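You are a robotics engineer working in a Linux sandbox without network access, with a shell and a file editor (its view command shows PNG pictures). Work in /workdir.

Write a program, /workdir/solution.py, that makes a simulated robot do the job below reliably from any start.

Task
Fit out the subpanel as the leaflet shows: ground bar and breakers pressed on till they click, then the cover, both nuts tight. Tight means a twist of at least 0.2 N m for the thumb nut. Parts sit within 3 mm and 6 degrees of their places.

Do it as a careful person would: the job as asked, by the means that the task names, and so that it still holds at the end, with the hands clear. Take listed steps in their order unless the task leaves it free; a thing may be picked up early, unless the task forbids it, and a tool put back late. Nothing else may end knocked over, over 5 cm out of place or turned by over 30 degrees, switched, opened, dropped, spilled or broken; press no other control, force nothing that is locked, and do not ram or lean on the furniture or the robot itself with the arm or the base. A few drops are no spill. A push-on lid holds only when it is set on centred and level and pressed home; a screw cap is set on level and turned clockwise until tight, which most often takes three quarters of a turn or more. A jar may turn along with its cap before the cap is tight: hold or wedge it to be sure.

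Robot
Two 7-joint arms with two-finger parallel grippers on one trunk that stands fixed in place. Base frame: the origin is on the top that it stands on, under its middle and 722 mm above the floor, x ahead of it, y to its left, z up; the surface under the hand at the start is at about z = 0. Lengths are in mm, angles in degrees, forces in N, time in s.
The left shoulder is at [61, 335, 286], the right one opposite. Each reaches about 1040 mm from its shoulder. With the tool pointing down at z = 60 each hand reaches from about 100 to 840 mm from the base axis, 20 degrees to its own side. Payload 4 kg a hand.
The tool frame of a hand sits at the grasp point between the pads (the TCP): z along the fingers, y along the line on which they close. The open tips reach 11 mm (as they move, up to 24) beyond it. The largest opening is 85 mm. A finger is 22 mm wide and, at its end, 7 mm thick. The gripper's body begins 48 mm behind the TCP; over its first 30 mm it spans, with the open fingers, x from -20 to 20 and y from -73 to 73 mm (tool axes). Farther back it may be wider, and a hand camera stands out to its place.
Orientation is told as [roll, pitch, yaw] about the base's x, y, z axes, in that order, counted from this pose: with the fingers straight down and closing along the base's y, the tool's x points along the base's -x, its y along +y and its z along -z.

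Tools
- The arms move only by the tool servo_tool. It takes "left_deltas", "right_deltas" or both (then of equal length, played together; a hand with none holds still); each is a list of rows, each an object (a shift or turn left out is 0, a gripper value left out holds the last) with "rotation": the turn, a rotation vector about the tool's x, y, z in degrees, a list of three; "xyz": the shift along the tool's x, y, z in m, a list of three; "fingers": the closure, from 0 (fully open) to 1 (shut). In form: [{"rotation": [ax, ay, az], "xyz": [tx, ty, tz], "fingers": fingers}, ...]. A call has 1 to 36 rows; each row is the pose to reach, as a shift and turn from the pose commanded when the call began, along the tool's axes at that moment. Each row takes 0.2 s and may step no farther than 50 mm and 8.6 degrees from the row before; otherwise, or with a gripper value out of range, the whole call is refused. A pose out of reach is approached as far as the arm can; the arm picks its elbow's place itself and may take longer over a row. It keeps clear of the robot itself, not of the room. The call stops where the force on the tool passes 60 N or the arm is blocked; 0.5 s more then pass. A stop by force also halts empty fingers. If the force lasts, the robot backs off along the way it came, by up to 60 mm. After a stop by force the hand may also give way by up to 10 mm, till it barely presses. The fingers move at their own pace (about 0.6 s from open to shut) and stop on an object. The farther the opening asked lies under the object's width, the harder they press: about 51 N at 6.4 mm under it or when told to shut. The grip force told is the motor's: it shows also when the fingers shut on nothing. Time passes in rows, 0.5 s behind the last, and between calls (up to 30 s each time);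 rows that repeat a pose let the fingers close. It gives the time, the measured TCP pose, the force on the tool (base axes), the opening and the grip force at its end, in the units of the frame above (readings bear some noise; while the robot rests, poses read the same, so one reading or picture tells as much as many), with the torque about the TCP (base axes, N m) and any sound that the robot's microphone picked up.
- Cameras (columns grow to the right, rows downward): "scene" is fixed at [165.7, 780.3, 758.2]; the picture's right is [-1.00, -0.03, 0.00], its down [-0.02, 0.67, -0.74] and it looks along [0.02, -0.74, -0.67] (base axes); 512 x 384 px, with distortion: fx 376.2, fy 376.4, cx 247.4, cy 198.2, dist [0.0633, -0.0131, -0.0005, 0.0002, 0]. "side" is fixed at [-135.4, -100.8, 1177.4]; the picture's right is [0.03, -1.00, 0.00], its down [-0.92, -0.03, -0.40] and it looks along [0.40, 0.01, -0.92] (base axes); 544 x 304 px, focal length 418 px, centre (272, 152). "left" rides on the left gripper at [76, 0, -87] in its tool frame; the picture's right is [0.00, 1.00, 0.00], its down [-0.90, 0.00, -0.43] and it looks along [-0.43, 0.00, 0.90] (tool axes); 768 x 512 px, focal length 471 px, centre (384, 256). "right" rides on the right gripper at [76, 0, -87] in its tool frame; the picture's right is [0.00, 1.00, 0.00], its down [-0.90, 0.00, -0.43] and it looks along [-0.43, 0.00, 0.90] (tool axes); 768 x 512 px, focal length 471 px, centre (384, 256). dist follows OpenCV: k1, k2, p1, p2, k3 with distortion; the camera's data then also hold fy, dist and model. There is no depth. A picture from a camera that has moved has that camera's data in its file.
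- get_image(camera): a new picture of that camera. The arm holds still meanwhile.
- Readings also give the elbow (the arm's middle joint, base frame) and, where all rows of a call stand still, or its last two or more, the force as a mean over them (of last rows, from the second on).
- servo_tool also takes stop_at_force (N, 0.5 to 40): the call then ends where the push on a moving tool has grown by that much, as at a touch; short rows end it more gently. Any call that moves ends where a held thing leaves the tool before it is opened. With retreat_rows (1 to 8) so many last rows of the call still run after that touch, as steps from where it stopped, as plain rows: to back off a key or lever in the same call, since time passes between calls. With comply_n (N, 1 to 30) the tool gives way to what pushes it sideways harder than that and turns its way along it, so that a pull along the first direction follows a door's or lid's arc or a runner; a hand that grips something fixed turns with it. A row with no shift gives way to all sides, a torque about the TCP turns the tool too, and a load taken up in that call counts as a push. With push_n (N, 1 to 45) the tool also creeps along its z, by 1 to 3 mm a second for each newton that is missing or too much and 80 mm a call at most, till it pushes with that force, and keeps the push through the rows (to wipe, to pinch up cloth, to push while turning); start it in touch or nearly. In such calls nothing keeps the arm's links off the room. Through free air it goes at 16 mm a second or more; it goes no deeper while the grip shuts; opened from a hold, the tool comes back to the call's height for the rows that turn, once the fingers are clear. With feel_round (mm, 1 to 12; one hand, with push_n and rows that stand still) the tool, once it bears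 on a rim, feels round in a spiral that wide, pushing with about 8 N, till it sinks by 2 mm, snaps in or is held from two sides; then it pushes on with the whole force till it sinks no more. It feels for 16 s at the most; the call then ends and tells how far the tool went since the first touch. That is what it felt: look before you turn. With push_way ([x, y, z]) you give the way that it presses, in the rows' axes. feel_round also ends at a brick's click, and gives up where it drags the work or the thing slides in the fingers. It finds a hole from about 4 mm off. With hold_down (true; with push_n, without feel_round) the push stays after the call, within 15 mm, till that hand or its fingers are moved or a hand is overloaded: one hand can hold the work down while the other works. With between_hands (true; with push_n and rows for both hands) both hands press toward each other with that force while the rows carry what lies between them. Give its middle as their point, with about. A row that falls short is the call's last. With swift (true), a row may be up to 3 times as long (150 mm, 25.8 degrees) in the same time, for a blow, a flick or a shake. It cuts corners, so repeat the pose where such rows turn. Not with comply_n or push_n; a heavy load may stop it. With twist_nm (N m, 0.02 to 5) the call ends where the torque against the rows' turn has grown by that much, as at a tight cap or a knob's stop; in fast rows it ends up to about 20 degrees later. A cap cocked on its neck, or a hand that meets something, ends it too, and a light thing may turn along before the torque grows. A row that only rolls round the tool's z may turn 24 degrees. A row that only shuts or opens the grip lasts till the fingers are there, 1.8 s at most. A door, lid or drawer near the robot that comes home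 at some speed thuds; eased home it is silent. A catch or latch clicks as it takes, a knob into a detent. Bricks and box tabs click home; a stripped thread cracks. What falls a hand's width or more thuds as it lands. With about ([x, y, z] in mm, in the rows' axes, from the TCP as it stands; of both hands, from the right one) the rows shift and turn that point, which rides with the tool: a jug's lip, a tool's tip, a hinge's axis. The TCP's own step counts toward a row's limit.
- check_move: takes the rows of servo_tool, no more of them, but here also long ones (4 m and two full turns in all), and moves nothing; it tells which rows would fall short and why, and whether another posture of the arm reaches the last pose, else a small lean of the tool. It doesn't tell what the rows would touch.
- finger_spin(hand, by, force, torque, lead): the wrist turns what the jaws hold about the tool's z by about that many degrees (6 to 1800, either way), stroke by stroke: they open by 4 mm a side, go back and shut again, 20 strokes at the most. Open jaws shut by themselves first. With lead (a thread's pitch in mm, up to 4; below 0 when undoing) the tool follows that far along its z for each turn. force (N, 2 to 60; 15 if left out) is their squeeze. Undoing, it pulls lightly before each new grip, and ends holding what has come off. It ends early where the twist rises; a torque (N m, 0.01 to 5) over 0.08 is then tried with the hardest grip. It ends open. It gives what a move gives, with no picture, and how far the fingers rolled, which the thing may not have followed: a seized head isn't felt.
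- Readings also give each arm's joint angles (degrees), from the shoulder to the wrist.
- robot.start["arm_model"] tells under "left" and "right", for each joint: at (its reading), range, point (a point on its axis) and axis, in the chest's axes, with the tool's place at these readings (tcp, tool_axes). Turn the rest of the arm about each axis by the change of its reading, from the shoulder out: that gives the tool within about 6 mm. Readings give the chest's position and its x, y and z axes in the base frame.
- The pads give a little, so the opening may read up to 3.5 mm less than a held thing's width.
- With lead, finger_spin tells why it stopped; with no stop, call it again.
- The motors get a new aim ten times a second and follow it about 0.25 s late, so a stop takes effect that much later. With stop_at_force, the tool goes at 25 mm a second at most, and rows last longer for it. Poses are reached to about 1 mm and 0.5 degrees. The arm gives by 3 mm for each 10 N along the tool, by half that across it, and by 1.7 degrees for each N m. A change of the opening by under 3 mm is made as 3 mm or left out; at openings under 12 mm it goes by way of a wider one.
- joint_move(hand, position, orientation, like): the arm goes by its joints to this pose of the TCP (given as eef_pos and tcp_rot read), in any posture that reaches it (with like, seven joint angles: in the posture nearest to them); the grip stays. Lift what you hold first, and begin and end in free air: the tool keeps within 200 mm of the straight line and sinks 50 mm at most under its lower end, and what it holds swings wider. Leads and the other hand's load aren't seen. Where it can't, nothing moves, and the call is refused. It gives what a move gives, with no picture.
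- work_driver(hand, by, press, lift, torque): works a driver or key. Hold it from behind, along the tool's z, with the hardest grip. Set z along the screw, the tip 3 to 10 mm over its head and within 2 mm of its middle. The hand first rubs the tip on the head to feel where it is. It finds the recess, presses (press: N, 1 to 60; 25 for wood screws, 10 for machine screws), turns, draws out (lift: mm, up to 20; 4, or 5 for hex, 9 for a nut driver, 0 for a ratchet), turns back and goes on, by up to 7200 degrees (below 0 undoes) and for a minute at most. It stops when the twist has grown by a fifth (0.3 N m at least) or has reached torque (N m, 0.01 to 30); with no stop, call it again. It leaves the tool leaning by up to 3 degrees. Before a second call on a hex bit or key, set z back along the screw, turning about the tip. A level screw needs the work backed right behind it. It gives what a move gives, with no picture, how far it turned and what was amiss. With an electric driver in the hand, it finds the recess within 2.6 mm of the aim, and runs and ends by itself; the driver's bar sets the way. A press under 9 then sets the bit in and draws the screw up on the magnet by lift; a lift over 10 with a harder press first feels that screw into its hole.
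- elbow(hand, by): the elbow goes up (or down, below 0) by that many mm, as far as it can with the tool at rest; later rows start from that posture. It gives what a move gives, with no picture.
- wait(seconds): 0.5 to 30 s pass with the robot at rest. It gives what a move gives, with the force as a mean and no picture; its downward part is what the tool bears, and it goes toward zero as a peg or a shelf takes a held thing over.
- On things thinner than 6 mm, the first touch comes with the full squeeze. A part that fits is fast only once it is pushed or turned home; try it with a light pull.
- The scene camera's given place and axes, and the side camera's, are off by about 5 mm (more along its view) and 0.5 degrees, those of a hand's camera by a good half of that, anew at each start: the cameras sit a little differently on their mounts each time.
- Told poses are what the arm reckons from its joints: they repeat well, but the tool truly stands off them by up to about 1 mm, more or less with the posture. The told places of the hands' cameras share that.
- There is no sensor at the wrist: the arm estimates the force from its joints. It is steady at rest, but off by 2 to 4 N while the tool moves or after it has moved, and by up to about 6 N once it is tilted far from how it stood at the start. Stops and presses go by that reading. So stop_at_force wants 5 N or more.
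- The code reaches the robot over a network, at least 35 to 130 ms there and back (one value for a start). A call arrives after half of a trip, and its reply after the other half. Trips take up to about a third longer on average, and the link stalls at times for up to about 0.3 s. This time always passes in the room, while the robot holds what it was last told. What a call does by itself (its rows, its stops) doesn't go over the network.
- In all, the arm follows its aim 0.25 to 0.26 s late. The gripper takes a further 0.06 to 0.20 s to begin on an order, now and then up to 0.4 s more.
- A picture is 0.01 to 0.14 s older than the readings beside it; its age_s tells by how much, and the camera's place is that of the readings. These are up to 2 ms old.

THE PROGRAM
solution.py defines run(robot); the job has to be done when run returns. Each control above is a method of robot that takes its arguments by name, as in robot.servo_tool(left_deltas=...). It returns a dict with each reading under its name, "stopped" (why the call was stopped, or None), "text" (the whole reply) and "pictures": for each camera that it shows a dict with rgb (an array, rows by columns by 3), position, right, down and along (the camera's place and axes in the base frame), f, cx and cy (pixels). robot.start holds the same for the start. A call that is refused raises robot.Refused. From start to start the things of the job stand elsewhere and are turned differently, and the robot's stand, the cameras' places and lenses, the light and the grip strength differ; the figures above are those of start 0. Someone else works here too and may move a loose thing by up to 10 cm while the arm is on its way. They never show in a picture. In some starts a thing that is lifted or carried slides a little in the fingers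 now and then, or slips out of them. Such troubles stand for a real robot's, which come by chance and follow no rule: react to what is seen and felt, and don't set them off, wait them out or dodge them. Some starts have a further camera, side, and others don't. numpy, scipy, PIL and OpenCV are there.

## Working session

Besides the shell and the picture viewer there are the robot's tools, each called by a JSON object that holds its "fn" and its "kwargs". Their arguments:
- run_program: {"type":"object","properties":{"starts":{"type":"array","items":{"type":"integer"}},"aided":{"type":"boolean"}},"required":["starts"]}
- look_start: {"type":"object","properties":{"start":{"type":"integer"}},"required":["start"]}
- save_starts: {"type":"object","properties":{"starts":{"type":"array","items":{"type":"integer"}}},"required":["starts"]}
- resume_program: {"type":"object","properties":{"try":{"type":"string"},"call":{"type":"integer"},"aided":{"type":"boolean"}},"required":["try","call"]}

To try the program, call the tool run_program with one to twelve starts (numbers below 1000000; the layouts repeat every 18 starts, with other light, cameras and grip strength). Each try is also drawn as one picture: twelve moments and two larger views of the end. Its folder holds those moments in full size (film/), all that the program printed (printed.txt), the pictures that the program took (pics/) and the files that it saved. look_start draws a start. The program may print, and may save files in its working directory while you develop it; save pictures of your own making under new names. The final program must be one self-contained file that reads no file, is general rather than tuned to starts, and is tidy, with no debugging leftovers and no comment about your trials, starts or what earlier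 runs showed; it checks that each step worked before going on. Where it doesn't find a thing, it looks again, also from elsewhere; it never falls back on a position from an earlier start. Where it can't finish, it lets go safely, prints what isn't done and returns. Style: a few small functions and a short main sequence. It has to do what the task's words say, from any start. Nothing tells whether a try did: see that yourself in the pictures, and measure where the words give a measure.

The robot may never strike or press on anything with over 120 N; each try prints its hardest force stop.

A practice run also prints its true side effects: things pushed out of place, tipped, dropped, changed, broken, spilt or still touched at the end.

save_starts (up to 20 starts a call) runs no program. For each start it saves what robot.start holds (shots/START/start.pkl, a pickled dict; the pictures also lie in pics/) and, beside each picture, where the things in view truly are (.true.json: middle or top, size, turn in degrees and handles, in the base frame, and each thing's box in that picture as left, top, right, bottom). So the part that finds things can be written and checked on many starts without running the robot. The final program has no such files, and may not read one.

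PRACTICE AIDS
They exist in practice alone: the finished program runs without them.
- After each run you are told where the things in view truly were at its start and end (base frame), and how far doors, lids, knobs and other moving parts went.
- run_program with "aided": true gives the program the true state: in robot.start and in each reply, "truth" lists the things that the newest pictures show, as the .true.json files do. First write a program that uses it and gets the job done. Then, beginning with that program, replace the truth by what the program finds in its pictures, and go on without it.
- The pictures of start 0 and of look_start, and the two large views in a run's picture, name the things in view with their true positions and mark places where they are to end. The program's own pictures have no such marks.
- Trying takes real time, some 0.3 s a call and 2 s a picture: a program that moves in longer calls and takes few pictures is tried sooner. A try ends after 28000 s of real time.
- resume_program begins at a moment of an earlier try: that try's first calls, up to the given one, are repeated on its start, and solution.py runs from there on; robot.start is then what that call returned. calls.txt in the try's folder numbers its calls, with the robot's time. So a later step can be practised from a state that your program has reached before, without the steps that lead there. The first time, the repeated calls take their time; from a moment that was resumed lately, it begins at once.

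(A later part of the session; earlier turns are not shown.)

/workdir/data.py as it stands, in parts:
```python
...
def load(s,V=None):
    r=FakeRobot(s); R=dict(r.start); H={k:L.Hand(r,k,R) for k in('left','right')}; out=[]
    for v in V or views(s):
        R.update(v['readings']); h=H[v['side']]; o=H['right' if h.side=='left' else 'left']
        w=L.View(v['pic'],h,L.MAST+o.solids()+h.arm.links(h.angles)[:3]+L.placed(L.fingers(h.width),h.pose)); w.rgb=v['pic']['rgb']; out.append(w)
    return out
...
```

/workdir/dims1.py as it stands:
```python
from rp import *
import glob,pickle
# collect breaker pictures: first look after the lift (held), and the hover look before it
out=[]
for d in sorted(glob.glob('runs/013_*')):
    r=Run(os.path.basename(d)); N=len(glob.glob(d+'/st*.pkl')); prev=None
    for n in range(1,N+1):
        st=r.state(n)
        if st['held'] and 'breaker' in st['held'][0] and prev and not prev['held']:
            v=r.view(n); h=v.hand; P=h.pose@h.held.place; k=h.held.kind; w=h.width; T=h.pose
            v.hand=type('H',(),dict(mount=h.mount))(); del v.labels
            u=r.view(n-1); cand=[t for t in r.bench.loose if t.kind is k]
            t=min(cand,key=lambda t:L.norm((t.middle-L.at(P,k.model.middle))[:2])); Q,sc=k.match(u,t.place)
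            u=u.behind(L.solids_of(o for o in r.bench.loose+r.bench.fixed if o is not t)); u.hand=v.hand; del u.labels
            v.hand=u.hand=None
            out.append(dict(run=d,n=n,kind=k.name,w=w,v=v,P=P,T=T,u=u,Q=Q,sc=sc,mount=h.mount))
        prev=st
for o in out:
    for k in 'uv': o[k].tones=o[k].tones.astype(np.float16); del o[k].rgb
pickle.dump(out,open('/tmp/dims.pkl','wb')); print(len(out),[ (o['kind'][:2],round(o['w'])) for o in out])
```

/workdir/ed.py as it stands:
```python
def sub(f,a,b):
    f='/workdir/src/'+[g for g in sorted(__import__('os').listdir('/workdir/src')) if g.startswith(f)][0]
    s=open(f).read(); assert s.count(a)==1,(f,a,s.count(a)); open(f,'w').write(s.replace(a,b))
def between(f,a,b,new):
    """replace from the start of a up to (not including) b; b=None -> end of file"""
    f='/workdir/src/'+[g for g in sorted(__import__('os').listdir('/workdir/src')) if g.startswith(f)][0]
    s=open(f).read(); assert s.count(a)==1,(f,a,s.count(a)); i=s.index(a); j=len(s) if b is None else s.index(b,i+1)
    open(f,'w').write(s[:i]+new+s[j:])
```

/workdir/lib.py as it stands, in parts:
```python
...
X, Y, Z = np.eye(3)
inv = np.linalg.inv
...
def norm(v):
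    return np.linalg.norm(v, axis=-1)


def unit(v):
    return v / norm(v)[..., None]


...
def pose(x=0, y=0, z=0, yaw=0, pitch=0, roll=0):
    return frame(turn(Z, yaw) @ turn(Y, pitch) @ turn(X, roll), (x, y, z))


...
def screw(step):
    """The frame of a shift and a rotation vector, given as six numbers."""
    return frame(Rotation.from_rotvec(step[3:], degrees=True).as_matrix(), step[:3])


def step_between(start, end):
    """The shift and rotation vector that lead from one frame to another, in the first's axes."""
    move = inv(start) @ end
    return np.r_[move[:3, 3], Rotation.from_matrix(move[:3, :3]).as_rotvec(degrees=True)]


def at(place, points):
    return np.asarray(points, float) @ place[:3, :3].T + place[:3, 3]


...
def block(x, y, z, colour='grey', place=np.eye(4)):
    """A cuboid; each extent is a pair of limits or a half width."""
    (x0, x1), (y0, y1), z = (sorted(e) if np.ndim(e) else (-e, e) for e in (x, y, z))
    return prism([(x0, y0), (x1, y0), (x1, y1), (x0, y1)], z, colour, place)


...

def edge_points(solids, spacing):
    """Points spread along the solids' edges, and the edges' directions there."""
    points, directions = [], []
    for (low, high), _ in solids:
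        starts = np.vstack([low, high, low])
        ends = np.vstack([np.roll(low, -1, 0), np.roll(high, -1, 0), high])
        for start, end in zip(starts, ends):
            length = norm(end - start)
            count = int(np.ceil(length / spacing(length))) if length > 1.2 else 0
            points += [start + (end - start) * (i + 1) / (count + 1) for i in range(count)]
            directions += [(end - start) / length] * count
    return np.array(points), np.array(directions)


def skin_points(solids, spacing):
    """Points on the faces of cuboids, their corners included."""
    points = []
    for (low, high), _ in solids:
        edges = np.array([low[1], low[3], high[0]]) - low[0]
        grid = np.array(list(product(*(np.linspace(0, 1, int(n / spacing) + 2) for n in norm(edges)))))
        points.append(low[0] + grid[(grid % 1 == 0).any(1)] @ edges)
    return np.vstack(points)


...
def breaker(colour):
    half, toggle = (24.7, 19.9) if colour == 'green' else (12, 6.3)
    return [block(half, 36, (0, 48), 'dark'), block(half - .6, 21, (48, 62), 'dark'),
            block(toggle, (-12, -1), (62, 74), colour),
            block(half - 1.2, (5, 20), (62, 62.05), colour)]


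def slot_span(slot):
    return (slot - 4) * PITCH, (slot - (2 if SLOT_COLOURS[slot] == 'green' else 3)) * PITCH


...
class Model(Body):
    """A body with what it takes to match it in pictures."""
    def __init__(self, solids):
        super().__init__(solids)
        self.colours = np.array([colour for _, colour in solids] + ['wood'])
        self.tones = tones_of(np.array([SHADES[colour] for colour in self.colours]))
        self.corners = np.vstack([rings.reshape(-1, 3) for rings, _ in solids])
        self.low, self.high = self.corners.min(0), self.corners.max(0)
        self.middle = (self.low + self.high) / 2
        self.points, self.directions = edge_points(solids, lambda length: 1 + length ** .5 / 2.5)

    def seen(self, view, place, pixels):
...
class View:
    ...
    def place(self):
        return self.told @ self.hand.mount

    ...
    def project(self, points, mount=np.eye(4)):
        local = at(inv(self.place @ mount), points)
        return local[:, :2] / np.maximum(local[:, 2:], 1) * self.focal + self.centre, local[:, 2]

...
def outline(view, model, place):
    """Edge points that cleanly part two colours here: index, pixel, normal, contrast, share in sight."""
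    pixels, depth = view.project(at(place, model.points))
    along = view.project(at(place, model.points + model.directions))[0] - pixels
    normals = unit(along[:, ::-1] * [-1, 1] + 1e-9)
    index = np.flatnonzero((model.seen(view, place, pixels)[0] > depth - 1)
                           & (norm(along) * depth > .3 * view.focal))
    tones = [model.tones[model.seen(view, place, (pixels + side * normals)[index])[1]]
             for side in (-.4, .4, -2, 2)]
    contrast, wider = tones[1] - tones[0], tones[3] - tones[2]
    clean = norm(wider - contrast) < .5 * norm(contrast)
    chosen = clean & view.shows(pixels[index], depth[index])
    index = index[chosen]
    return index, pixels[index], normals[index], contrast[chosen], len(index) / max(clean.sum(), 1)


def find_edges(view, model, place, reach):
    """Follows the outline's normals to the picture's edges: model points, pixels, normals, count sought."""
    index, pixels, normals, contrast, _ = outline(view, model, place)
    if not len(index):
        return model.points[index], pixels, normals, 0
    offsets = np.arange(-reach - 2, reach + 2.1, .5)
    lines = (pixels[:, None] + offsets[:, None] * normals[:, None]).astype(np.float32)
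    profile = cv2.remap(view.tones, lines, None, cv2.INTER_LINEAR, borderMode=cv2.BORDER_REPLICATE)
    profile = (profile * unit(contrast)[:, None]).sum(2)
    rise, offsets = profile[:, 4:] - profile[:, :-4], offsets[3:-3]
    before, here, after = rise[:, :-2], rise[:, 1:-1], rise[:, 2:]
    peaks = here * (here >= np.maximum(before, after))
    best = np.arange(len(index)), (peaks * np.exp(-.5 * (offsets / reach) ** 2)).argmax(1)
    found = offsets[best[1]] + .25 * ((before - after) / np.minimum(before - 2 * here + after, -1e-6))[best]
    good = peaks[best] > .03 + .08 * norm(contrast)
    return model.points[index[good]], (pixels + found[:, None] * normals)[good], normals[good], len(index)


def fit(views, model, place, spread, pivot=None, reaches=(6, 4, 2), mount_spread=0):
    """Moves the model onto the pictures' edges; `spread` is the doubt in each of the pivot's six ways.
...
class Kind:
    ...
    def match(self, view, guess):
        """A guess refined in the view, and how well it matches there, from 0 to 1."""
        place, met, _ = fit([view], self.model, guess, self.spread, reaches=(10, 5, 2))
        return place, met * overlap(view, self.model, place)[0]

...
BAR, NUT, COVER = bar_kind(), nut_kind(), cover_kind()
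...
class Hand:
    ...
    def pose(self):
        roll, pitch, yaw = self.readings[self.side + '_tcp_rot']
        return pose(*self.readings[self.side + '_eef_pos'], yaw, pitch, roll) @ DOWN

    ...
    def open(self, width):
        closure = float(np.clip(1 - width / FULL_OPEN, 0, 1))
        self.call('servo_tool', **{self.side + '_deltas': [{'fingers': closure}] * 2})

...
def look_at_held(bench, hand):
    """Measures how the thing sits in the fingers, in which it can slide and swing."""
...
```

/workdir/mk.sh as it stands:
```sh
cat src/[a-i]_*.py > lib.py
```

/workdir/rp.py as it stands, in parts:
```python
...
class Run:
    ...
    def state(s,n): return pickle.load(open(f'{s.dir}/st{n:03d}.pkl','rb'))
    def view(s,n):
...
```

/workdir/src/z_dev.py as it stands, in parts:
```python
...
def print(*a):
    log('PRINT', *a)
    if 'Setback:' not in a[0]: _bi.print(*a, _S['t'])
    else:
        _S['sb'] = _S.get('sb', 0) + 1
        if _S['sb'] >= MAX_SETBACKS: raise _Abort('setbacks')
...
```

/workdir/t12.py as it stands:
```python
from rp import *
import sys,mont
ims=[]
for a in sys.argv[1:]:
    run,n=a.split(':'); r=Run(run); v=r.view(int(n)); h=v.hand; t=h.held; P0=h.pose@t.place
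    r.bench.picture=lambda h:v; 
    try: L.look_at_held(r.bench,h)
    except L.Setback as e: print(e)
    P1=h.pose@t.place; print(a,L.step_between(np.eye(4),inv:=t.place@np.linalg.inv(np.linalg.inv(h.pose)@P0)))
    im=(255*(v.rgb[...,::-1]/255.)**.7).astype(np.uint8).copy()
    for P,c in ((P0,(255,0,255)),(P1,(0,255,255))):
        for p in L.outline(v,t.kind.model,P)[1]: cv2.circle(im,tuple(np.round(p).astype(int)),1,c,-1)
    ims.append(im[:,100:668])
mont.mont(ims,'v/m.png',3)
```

```bash
cd /workdir; sed -i 's/^            t=min(cand,key/            if not cand: prev=st; continue\n            t=min(cand,key/' dims1.py; python3 dims1.py
cat > dims2.py <<'E'
from rp import *
import pickle,sys
from scipy.optimize import least_squares
D=pickle.load(open('/tmp/dims.pkl','rb'))
for o in D:
    for k in 'uv': o[k].tones=o[k].tones.astype(np.float32); o[k].hand=type('H',(),dict(mount=o['mount']))()
names='h1 h2 L z0 z1 nx ny z2 t1 t2 ta tb z3 lx la lb r rt'.split()
p0=np.array([12,24.7,36,0,48,.6,21,62,6.3,19.9,-12,-1,74,1.2,5,20,0,0.])
ROUND=len(sys.argv)>1
def lims(p,g):
    h,t=(p[1],p[9]) if g else (p[0],p[8])
    return np.array([[[-h,h],[-p[2],p[2]],[p[3],p[4]]],[[-h+p[5],h-p[5]],[-p[6],p[6]],[p[4],p[7]]],[[-t,t],[p[10],p[11]],[p[7],p[12]]],[[-h+p[13],h-p[13]],[p[14],p[15]],[p[7],p[7]+.05]]])
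COL={'40':'green','20':'red','15':'blue'}
def model(p,c): return L.Model([L.block(*l,colour=cc) for l,cc in zip(lims(p,c=='green'),('dark','dark',c,c))])
def unitc(l,pts):
    u=(pts[:,None]-l[None,:,:,0])/(l[None,:,:,1]-l[None,:,:,0]); on=((np.abs(u)<1e-6)|(np.abs(u-1)<1e-6)); ok=((u>-1e-6)&(u<1+1e-6)).all(2)&(on.sum(2)>=2)
    s=ok.shape[1]-1-ok[:,::-1].argmax(1); return s,u[np.arange(len(pts)),s],on[np.arange(len(pts)),s]
p=p0.copy(); X=np.zeros((len(D),9))
def poses(o,x):
    # bench pose Q(x,y,yaw); held pose = same thing carried with the tool + small play
    piv=L.pose(*L.at(o['Q'],[0,0,30])); m=piv@L.pose(x[0],x[1],0,x[2])@L.inv(piv)
    return m@o['Q'], o['T']@L.screw(x[3:9])@L.inv(o['T'])@m@o['P']
W=np.array([.1,.1,.1,1/.5,1/1.5,1/.7,1/.7,1/.7,1/1.5])*4
for it,reach in enumerate((7,4,3,2,2)):
    E=[]
    for o,x in zip(D,X):
        c=COL[o['kind'][:2]]; M=model(p,c); e=[]
        for v,P in zip((o['u'],o['v']),poses(o,x)):
            pts,px,nn,_=L.find_edges(v,M,P,reach); s,u,on=unitc(lims(p,c=='green'),pts)
            cam=L.at(L.inv(P),v.place[:3,3]); d=(~on).astype(float); n=L.unit(np.cross(d,pts-cam)+1e-9); sg=(2*u-1)*on
            sil=((n*sg>=-1e-9).all(1)|(n*sg<=1e-9).all(1)); n*=np.sign((n*sg).sum(1))[:,None]
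            ins=-n*((np.abs(n).sum(1)-1)*sil*(s<3))[:,None]
            e.append((s,u,px,nn,ins))
        E.append(e)
    def res(o,x,e,p):
        l=lims(p,o['kind'][:2]=='40'); r=[]
        for v,P,(s,u,px,nn,ins) in zip((o['u'],o['v']),poses(o,x),e):
            pts=l[s,:,0]+u*(l[s,:,1]-l[s,:,0])+ins*np.where(s==2,p[17],p[16])[:,None]*ROUND; r.append(((v.project(L.at(P,pts))[0]-px)*nn).sum(1))
        return np.concatenate(r)
    sf=reach/3; rob=lambda r:sf*np.sign(r)*np.sqrt(np.log1p((r/sf)**2))
    for k in range(3):  # gauss-newton with schur
        A=np.eye(len(p))*9; b=-9*(p-p0); A[16,16]=A[17,17]=.1; b[16:]=0; keep=[]
        for o,x,e in zip(D,X,E):
            f=lambda x,p:np.r_[rob(res(o,x,e,p)),2*rob(x*W/2)]; r=f(x,p)
            Jx=np.array([(f(x+d*1e-3,p)-r)/1e-3 for d in np.eye(9)]).T; Jp=np.array([(f(x,p+d*1e-3)-r)/1e-3 for d in np.eye(len(p))]).T
            H=np.linalg.inv(Jx.T@Jx+np.eye(9)*.3); B=Jp.T@Jx; A+=Jp.T@Jp-B@H@B.T; b+=-Jp.T@r+B@H@Jx.T@r; keep.append((H,B,Jx.T@r))
        dp=np.linalg.solve(A,b)*.7; p=p+dp
        for x,(H,B,g) in zip(X,keep): x-=H@(.7*g+B.T@dp)
    R=np.concatenate([res(o,x,e,p) for o,x,e in zip(D,X,E)]); print(it,'mad',np.median(np.abs(R)).round(3),len(R))
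print(dict(zip(names,p.round(2).tolist())))
for w in (42,72):
    m=np.array([abs(o['w']-w)<3 for o in D]); print(w,m.sum(),'med',np.median(X[m],0),'\n   sd',1.48*np.median(np.abs(X[m]-np.median(X[m],0)),0))
E
python3 dims2.py > /tmp/a.txt & python3 dims2.py r > /tmp/b.txt; wait; cat /tmp/a.txt /tmp/b.txt
```

```text
57 [('40', 72), ('40', 42), ('20', 42), ('20', 72), ('20', 42), ('20', 72), ('20', 42), ('15', 42), ('40', 72), ('40', 42), ('20', 72), ('20', 42), ('20', 42), ('20', 72), ('20', 72), ('20', 42), ('20', 72), ('20', 72), ('20', 42), ('15', 72), ('15', 42), ('15', 42), ('40', 72), ('40', 42), ('20', 72), ('20', 42), ('20', 72), ('20', 72), ('20', 42), ('20', 72), ('20', 72), ('20', 72), ('20', 72), ('40', 48), ('40', 72), ('40', 42), ('20', 72), ('20', 42), ('20', 72), ('20', 72), ('20', 42), ('20', 72), ('20', 42), ('20', 42), ('20', 72), ('20', 48), ('40', 72), ('40', 42), ('20', 72), ('20', 72), ('20', 42), ('20', 72), ('20', 42), ('20', 72), ('20', 72), ('20', 72), ('20', 42)]
0 mad 0.37 14687
1 mad 0.331 14031
2 mad 0.32 13968
3 mad 0.302 13915
4 mad 0.3 13927
{'h1': 11.66, 'h2': 24.42, 'L': 35.62, 'z0': 0.23, 'z1': 47.51, 'nx': 0.17, 'ny': 20.74, 'z2': 61.92, 't1': 5.9, 't2': 18.77, 'ta': -11.41, 'tb': -0.51, 'z3': 73.58, 'lx': 0.78, 'la': 4.92, 'lb': 19.35, 'r': 0.0, 'rt': 0.0}
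42 24 med [-0.02 -0.05  0.07 -0.15  0.18  0.06  0.01  0.12 -0.03] 
   sd [0.1  0.15 0.29 0.16 0.6  0.24 0.05 0.1  0.07]
72 31 med [-0.01  0.02  0.27 -0.01 -0.12 -0.33  0.03 -0.04  0.04] 
   sd [0.36 0.19 0.34 0.24 0.51 0.44 0.05 0.13 0.1 ]
0 mad 0.288 14687
1 mad 0.263 14889
2 mad 0.253 13989
3 mad 0.227 12583
4 mad 0.226 12889
{'h1': 12.26, 'h2': 24.97, 'L': 36.06, 'z0': 0.15, 'z1': 48.15, 'nx': -0.16, 'ny': 21.0, 'z2': 62.22, 't1': 6.72, 't2': 19.53, 'ta': -11.55, 'tb': -0.5, 'z3': 74.05, 'lx': 1.36, 'la': 4.89, 'lb': 19.25, 'r': 2.05, 'rt': 1.55}
42 24 med [-0.01 -0.03  0.04 -0.01  0.18 -0.06 -0.01  0.03 -0.02] 
   sd [0.1  0.1  0.27 0.06 0.59 0.27 0.03 0.12 0.05]
72 31 med [ 0.07 -0.    0.28  0.13 -0.16 -0.4   0.02 -0.01  0.01] 
   sd [0.17 0.39 0.22 0.2  0.57 0.56 0.06 0.09 0.08]
```

```bash
cd /workdir; cp -r src src_v2; cat > /tmp/e1.py <<'E'
from ed import *
between('a','def edge_points','def skin_points','''def edge_points(rings):
    """Points spread along a solid's edges, and the edges' directions there."""
    low, high = rings
    starts, ends = np.vstack([low, high, low]), np.vstack([np.roll(low, -1, 0), np.roll(high, -1, 0), high])
    lengths = norm(ends - starts)
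    counts = np.where(lengths > 1.2, np.ceil(lengths / (1 + lengths ** .5 / 2.5)), 0).astype(int)
    points = [np.linspace(start, end, count + 2)[1:-1] for start, end, count in zip(starts, ends, counts)]
    return np.vstack(points), np.repeat(unit(ends - starts), counts, 0)


''')
between('b',"    half, toggle =","def slot_span",'''    half, toggle = (24.9, 19.5) if colour == 'green' else (12.2, 6.7)
    return [block(half, 36, (0, 48), 'dark'), block(half, 21, (48, 62), 'dark'),
            block(toggle, (-11.5, -.5), (62, 74), colour),
            block(half - 1.3, (4.9, 19.3), (62, 62.2), colour)]


''')
sub('d','''        self.points, self.directions = edge_points(solids, lambda length: 1 + length ** .5 / 2.5)
''','''        edges = []
        for rings, _ in solids:
            points, directions = edge_points(rings)
            radius = min(2, .14 * np.ptp(rings, (0, 1)).min()) * (len(rings[0]) == 4)
            edges.append((points, directions, radius * np.sign(points - rings.mean((0, 1))) * (directions == 0)))
        self.points, self.directions, self.bevels = map(np.vstack, zip(*edges))

    def contour(self, eye):
        """The edge points as they are seen from the eye, drawn in where the edges are rounded."""
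        normals = unit(np.cross(self.directions, self.points - eye) + 1e-9)
        height = (normals * self.bevels).sum(1)
        inset = np.sign(height) * np.maximum(np.abs(height) - np.abs(self.bevels).max(1), 0)
        return self.points - inset[:, None] * normals
''')
sub('d','''    """Edge points that cleanly part two colours here: index, pixel, normal, contrast, share in sight."""''','''    """Edge points that cleanly part two colours here: point, pixel, normal, contrast, share in sight."""''')
sub('d','''    index = index[chosen]
    return index, pixels[index], normals[index], contrast[chosen], len(index) / max(clean.sum(), 1)''','''    points = model.contour(at(inv(place), view.place[:3, 3]))[index[chosen]]
    share = chosen.sum() / max(clean.sum(), 1)
    return points, view.project(at(place, points))[0], normals[index[chosen]], contrast[chosen], share''')
sub('d','''    index, pixels, normals, contrast, _ = outline(view, model, place)
    if not len(index):
        return model.points[index], pixels, normals, 0''','''    points, pixels, normals, contrast, _ = outline(view, model, place)
    if not len(points):
        return points, pixels, normals, 0''')
sub('d','best = np.arange(len(index)),','best = np.arange(len(points)),')
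sub('d','return model.points[index[good]], (pixels + found[:, None] * normals)[good], normals[good], len(index)','return points[good], (pixels + found[:, None] * normals)[good], normals[good], len(points)')
E
python3 /tmp/e1.py 2>&1 || PYTHONPATH=$PYTHONPATH:. python3 /tmp/e1.py; sh mk.sh
cat > t14.py <<'E'
from rp import *
import sys
# first in-hand looks of a kind, refit: move against the prior
for d in sorted(glob.glob('runs/'+sys.argv[1]+'_*')):
    r=Run(os.path.basename(d)); N=len(glob.glob(d+'/st*.pkl')); prev=None
    for n in range(1,N+1):
        st=r.state(n)
        if st['held'] and sys.argv[2] in st['held'][0] and prev and not prev['held'] and (len(sys.argv)<4 or abs(st['readings'][st['side']+'_width']-float(sys.argv[3]))<3):
            v=r.view(n); h=v.hand; old=h.held.place; r.bench.picture=lambda h:v
            try: L.look_at_held(r.bench,h)
            except L.Setback as e: print(e)
            print(d[9:],n,h.held.kind.name[:4],round(h.width),L.step_between(np.eye(4),h.held.place@L.inv(old)).round(1),round(L.fit([v],h.held.kind.model,h.pose@h.held.place,(.1,)*6,None,(3,))[1],2))
        prev=st
E
python3 t14.py 013 breaker 42
```

```text
start12 62 40 A 42 [-0.2  0.3  0.6 -0.  -0.   0.1] 0.92
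start12 65 20 A 42 [-0.3 -0.2  0.4 -0.1 -0.  -0.5] 0.83
start12 73 20 A 42 [-0.4  0.4  0.2 -0.1 -0.  -0.2] 0.86
start12 80 20 A 42 [-0.6 -0.6  0.4 -0.1  0.1 -0.1] 0.86
start12 86 15 A 42 [-0.8  0.4  0.7  0.1  0.2  0.3] 0.84
start19 23 40 A 42 [ 0.6 -0.8 -0.   0.  -0.1  0. ] 0.92
start19 29 20 A 42 [ 0.4 -0.3 -0.5 -0.1 -0.   0.2] 0.86
start19 38 20 A 42 [-0.2 -0.8 -0.2 -0.1  0.1  0.1] 0.85
start19 47 20 A 42 [-0.2  0.5  1.1  0.1 -0.1 -0.4] 0.85
start19 56 20 A 42 [ 0.1 -0.2  1.   0.  -0.  -0.1] 0.86
start19 62 15 A 42 [ 0.2 -0.8 -0.7 -0.   0.1 -0.5] 0.86
start19 71 15 A 42 [-0.8  0.2  0.1 -0.1  0.2  0.3] 0.84
start28 23 40 A 42 [-0.2 -0.3 -0.1 -0.   0.2  0. ] 0.9
start28 29 20 A 42 [-0.3  1.  -0.2  0.   0.2 -0. ] 0.87
start28 38 20 A 42 [-0.   0.9 -0.3  0.   0.3  0. ] 0.87
start3 36 40 A 42 [-0.3 -0.3 -0.2  0.1  0.3  0. ] 0.93
start3 42 20 A 42 [-0.3 -0.5  0.6 -0.1  0.2 -0.1] 0.87
start60 23 20 A 42 [-0.1  0.1  0.   0.2  0.3 -0. ] 0.88
start60 29 20 A 42 [-0.1  0.5  0.1  0.1  0.3  0.1] 0.87
start60 38 20 A 42 [-0.3  0.6 -0.2  0.2  0.   0.2] 0.82
start8 34 40 A 42 [ 0.2  0.5 -0.4  0.1  0.1 -0.1] 0.92
start8 46 20 A 42 [-0.3  0.3 -0.3  0.   0.2 -0. ] 0.88
start8 52 20 A 42 [ 0.1  0.8 -0.7 -0.1  0.2  0. ] 0.88
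start8 68 20 A 42 [ 0.1  0.5 -0.5 -0.   0.2  0.6] 0.85
```

```bash
cd /workdir; python3 t14.py 013 bar; python3 t14.py 013 nut;  python3 t14.py 013 cover; for s in 0 3 8 12; do echo == $s; grep "HELD grou\|PLAN ground\|LOWER grou" -B1 runs/013_start$s/log.txt | grep "pic\|grou" | sed 's/, / /g; s/  */ /g' | cut -c1-100 | awk '/pic/{p=$4;next}{print p,$0}'; done
```

```text
start0 20 grou 32 [ 0.1 -1.4 -7.6  0.3 -7.1  2.8] 0.49
start0 23 grou 12 [ 1.5 -0.3  1.   0.2  1.9  0.4] 0.78
start12 20 grou 32 [ 1.2  0.  -3.2  0.1  0.  -1. ] 0.75
start12 23 grou 12 [-1.1  0.   0.7 -0.4  3.7 -0.7] 0.42
start12 26 grou 12 [ 5.8 -0.2 -0.9 -0.1 -9.2 -0.5] 0.52
start12 29 grou 12 [-1.1 -0.5 -1.2 -0.3 -3.3 -0.3] 0.46
start12 56 grou 12 [ 1.4 -0.5 -1.1 -1.  -0.8  0.1] 0.82
start3 20 grou 32 [ 0.7 -0.6 -1.5 -1.1 -0.   1.7] 0.75
start3 23 grou 12 [ 0.2 -0.4 -0.1  0.   0.1  0.4] 0.65
start3 26 grou 12 [ 2.2 -0.6 -1.   0.1 -1.  -0.2] 0.81
start8 20 grou 32 [ 1.5 -0.3 -2.9 -0.9  0.2 -1.5] 0.8
start8 25 grou 12 [-8.3  1.  -3.5  0.6  3.3  0.3] 0.6
start8 28 grou 12 [-10.7   1.4  -1.    0.7  -1.8  -0.2] 0.74
start38 25 thum 26 [ 0.6 -0.2 -1.5 -1.2 -2.8  2.4] 0.82
start38 33 thum 27 [-1.3  0.3  1.2 -0.7 -1.3  0.6] 0.78
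start41 23 thum 27 [ 0.9 -0.1 -0.8 -1.  -2.7  0.4] 0.63
start41 34 thum 26 [ 1.6  0.1 -1.5  0.3 -2.8 -2.3] 0.82
start41 43 thum 26 [-0.9 -0.  -1.5  0.2  0.4 -0.5] 0.63
start41 46 thum 26 [-15.5   0.8   9.3   0.6  -9.   -3.7] 0.83
start41 51 thum 26 [-1.3 -0.3 -2.9  0.   0.2 -0.8] 0.64
start41 56 thum 26 [-15.6   0.2   7.2  -0.3  -8.7  -2.6] 0.82
start38 20 cove 12 [0.4 0.8 0.5 0.2 0.  0. ] 0.82
start41 20 cove 12 [-0.  -0.4  0.3 -0.3 -0.   0.2] 0.82
== 0
  165 c83 PLAN ground bar left w32 lean 45/45 cost 424 [500.8 96.8 7.6 90.0 0.0 115.8] -> [480.0 105.
20  218 c94 HELD grou met 0.5 moved [0.8 -0.5 -3.4 -3.1 0.3 2.9]
20  239 c101 LOWER grou gap 0.82 off [0.8 -0.2 -0.2 0.1 0.1 0.2]
20  246 c106 seen 15 A 0.60 d1.5; 15 A 0.70 d1.0; thum 0.87 d0.7; 20 A 0.68 d1.0; 15 A 0.66 d3.7; NEW g
20  246 c106 PLAN ground bar left w12 lean 45/45 cost 235 [496.5 88.0 60.0 -179.1 90.0 0.0] -> [480.0 9
23  269 c116 HELD grou met 0.78 moved [0.5 0.1 2.3 -0.1 2.0 -0.0]
== 3
  180 c85 PLAN ground bar right w32 lean 30/60 cost 398 [225.2 21.3 7.6 90.0 0.0 76.8] -> [404.2 240.
20  226 c94 HELD grou met 0.78 moved [-0.4 -0.7 0.7 -0.9 -0.2 1.6]
21  238 c100 HELD grou met 0.67 moved [0.6 -0.1 -1.7 -0.9 0.6 0.5]
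21  250 c107 LOWER grou gap 1.06 off [1.1 -0.2 -0.2 -0.2 0.1 0.1]
21  255 c110 PLAN ground bar left w12 lean 30/60 cost 177 [404.2 240.0 60.0 180.0 -90.0 0.0] -> [660.0 
23  284 c122 HELD grou met 0.64 moved [-0.8 -0.5 0.5 -0.0 -0.4 0.4]
24  297 c128 HELD grou met 0.74 moved [-1.0 -0.0 -5.0 0.2 -1.4 -0.2]
24  308 c135 LOWER grou gap 0.66 off [0.0 -0.0 0.6 0.0 -0.1 0.1]
24  313 c138 PLAN ground bar left w12 lean 0/0 cost 35 [660.0 270.0 0.0 0.0 0.0 180.0] -> SEAT [350.3 -
26  336 c149 HELD grou met 0.83 moved [1.9 -0.6 0.1 0.1 -1.1 -0.2]
27  343 c154 HELD grou met 0.81 moved [-0.8 0.4 -0.3 -0.4 0.2 -0.2]
27  358 c166 LOWER grou gap 3.16 off [0.4 -0.0 3.2 -0.2 -0.6 0.0]
== 8
  188 c87 PLAN ground bar right w32 lean 45/45 cost 405 [247.4 83.8 7.6 90.0 0.0 158.7] -> [318.9 -10
20  246 c99 HELD grou met 0.79 moved [1.1 -0.5 -1.8 -1.0 -0.4 -1.7]
21  255 c104 HELD grou met 0.61 moved [-3.0 -0.4 -0.8 -0.6 3.5 0.1]
21  266 c110 LOWER grou gap 1.89 off [-1.9 0.4 -0.1 -0.0 0.1 -0.0]
21  271 c113 PLAN ground bar left w12 lean 45/45 cost 225 [318.9 -101.1 60.0 -45.0 90.0 0.0] -> [270.0 
21  290 c121 seen 40 A 0.78 d0.3; 20 A 0.73 d0.9; thum 0.87 d0.2; 20 A 0.77 d0.4; thum 0.88 d0.4; 15 A 
21  290 c121 PLAN ground bar right w12 lean 30/60 cost 270 [323.1 -108.1 60.0 -48.1 90.0 0.0] -> [270.0
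25  315 c131 HELD grou met 0.64 moved [-8.5 1.0 -2.8 0.6 2.7 0.2]
26  327 c136 HELD grou met 0.73 moved [-0.8 -0.3 0.8 -0.1 -0.2 -0.1]
26  336 c140 LOWER grou gap -2.05 off [0.5 0.3 -2.0 0.1 -0.2 -0.0]
26  342 c143 PLAN ground bar left w12 lean 0/0 cost 48 [270.0 -180.0 0.0 0.0 0.0 180.0] -> SEAT [580.9 
28  368 c155 HELD grou met 0.77 moved [-11.3 1.3 -0.2 0.6 -1.6 -0.3]
29  371 c157 HELD grou met 0.77 moved [-0.5 -0.2 -0.0 -0.0 0.7 0.0]
29  384 c165 LOWER grou gap 2.15 off [0.3 -0.5 2.2 -0.2 -0.2 -0.1]
== 12
  187 c89 PLAN ground bar left w32 lean 30/60 cost 442 [532.9 286.3 7.6 90.0 0.0 -135.9] -> [611.1 28
20  239 c100 HELD grou met 0.75 moved [0.1 0.2 -1.1 0.1 -0.1 -1.0]
21  250 c106 HELD grou met 0.75 moved [1.7 -0.3 0.6 0.2 0.5 -0.2]
21  261 c113 LOWER grou gap 0.1 off [-0.2 -0.1 -0.0 -0.3 -0.1 -0.4]
21  266 c116 PLAN ground bar left w12 lean 30/60 cost 211 [611.1 288.9 60.0 -135.0 90.0 0.0] -> [630.0 
23  287 c127 HELD grou met 0.49 moved [5.2 0.1 -0.0 0.0 -11.0 -0.2]
23  302 c131 LOWER grou gap 3.48 off [-3.6 -0.0 0.1 0.1 0.1 -0.2]
23  310 c136 seen 40 A 0.70 d3.5; 15 A 0.53 d1.9; NEW grou 0.79 [522. 240. 60.];
23  310 c136 PLAN ground bar left w12 lean 30/60 cost 366 [506.4 239.6 60.0 0.3 90.0 0.0] -> [630.0 450
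26  329 c145 HELD grou met 0.55 moved [5.7 -0.2 -0.9 -0.1 -9.6 -0.6]
26  340 c148 LOWER grou gap 3.6 off [-3.7 0.1 0.3 -0.0 0.1 -0.1]
26  348 c153 seen 40 A 0.69 d3.7; 15 A 0.54 d3.7; NEW grou 0.67 [520. 240. 60.];
26  348 c153 PLAN ground bar left w12 lean 30/60 cost 484 [504.7 240.1 60.0 0.9 90.0 0.0] -> [630.0 450
29  367 c162 HELD grou met 0.47 moved [-1.7 -0.2 6.3 0.4 -16.7 -0.3]
29  378 c165 LOWER grou gap 0.61 off [-0.6 0.1 0.2 0.1 0.0 -0.3]
29  572 c252 seen thum 0.67 d0.6; 15 A 0.61 d1.9; 15 A 0.57 d0.3; 20 A 0.61 d0.3; NEW grou 0.70 [469. 2
29  572 c252 PLAN ground bar left w12 lean 0/0 cost 34 [469.2 239.8 0.0 0.0 0.0 -0.8] -> SEAT [349.9 -8
56  590 c261 HELD grou met 0.82 moved [1.2 -0.5 0.1 -1.0 -1.0 0.1]
57  593 c263 HELD grou met 0.7 moved [-0.4 0.3 -0.2 0.1 0.3 -0.1]
57  603 c268 LOWER grou gap 3.09 off [-0.7 0.1 3.1 -0.3 0.4 0.2]
```

```bash
cd /workdir; python3 t12.py 013_start0:20 013_start12:23 013_start12:29 013_start8:25 013_start8:28 013_start3:26
```

```text
013_start0:20 [ 0.08 -1.42 -7.59  0.29 -7.06  2.78]
013_start12:23 [-1.08  0.03  0.75 -0.39  3.73 -0.73]
013_start12:29 [-1.07 -0.46 -1.17 -0.25 -3.33 -0.28]
013_start8:25 [-8.34  0.99 -3.48  0.57  3.33  0.29]
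013_start8:28 [-10.67   1.36  -0.98   0.66  -1.8   -0.23]
013_start3:26 [ 2.17 -0.59 -1.05  0.1  -0.99 -0.25]
```

View /workdir/v/m.png

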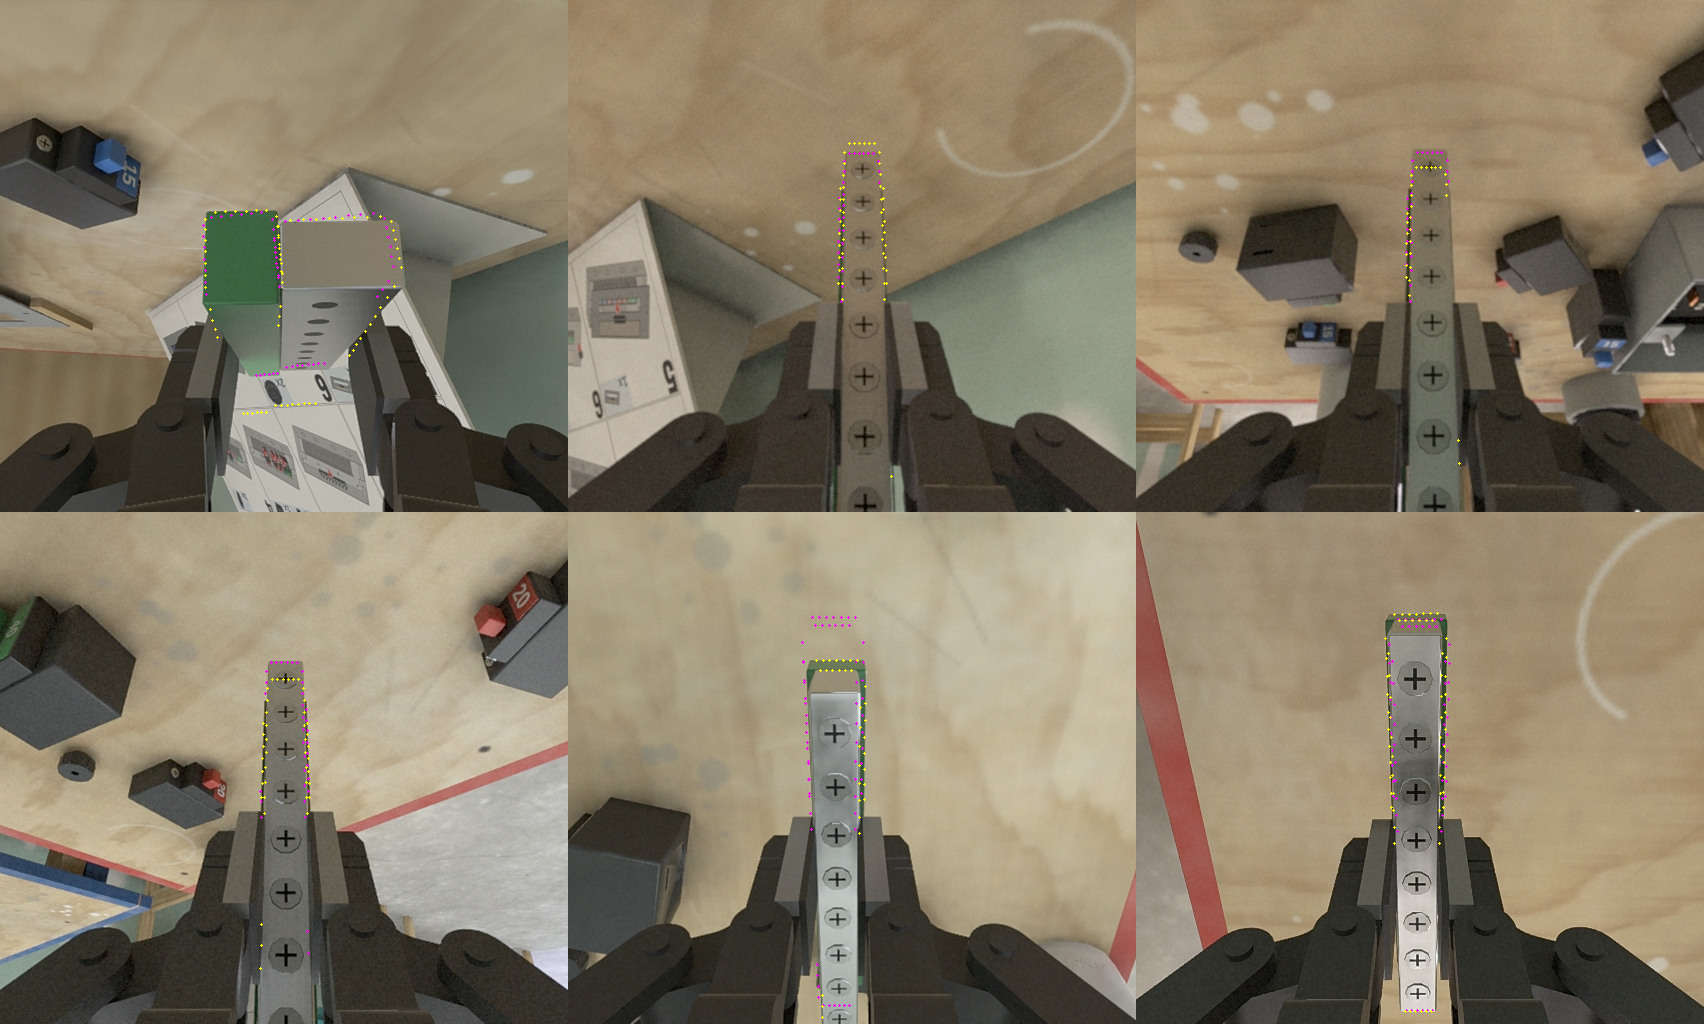

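```bash
cd /workdir; cat > t15.py <<'E'
from rp import *
import sys,mont
# rectify bar faces from hover/in-hand pictures
def rect(v,P,f,xs,ys,s=8):
    gx,gy=np.meshgrid(np.arange(*xs,1/s),np.arange(*ys,1/s)); pts=f(gx.ravel(),gy.ravel())
    px=v.project(L.at(P,pts))[0].reshape(*gx.shape,2).astype(np.float32)
    im=cv2.remap(v.rgb[...,::-1],px,None,cv2.INTER_CUBIC); im=(255*(im/255.)**.7).astype(np.uint8)
    for x in range(-60,61,10): cv2.line(im,(int((x-xs[0])*s),0),(int((x-xs[0])*s),8 if x else 30),(0,255,255),1)
    for y in range(-40,41,2): cv2.line(im,(0,int((y-ys[0])*s)),(6 if y%10 else 20,int((y-ys[0])*s)),(0,255,255),1)
    return im
ims=[]
for a in ['013_start3:26','013_start12:56','013_start3:25','013_start12:55','013_start3:19','013_start12:19','013_start8:19']:
    run,n=a.split(':'); r=Run(run); v=r.view(int(n)); h=v.hand
    if h.held: r.bench.picture=lambda h:v; L.look_at_held(r.bench,h); P=h.pose@h.held.place
    else: P=L.BAR.match(v,[t for t in r.bench.loose if t.kind is L.BAR][0].place)[0]
    if P[2,2]>.7: ims.append(rect(v,P,lambda x,y:np.c_[x,y,x*0+31.5],(-66,66),(-10,10)))
    else: sg=np.sign(P[2,1]); ims.append(rect(v,P,lambda x,y:np.c_[x,x*0+6*sg,y],(-66,66),(10,36)))
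H=np.vstack(ims); cv2.imwrite('v/m.png',H)
E
python3 t15.py
```

```text
(no output)
```

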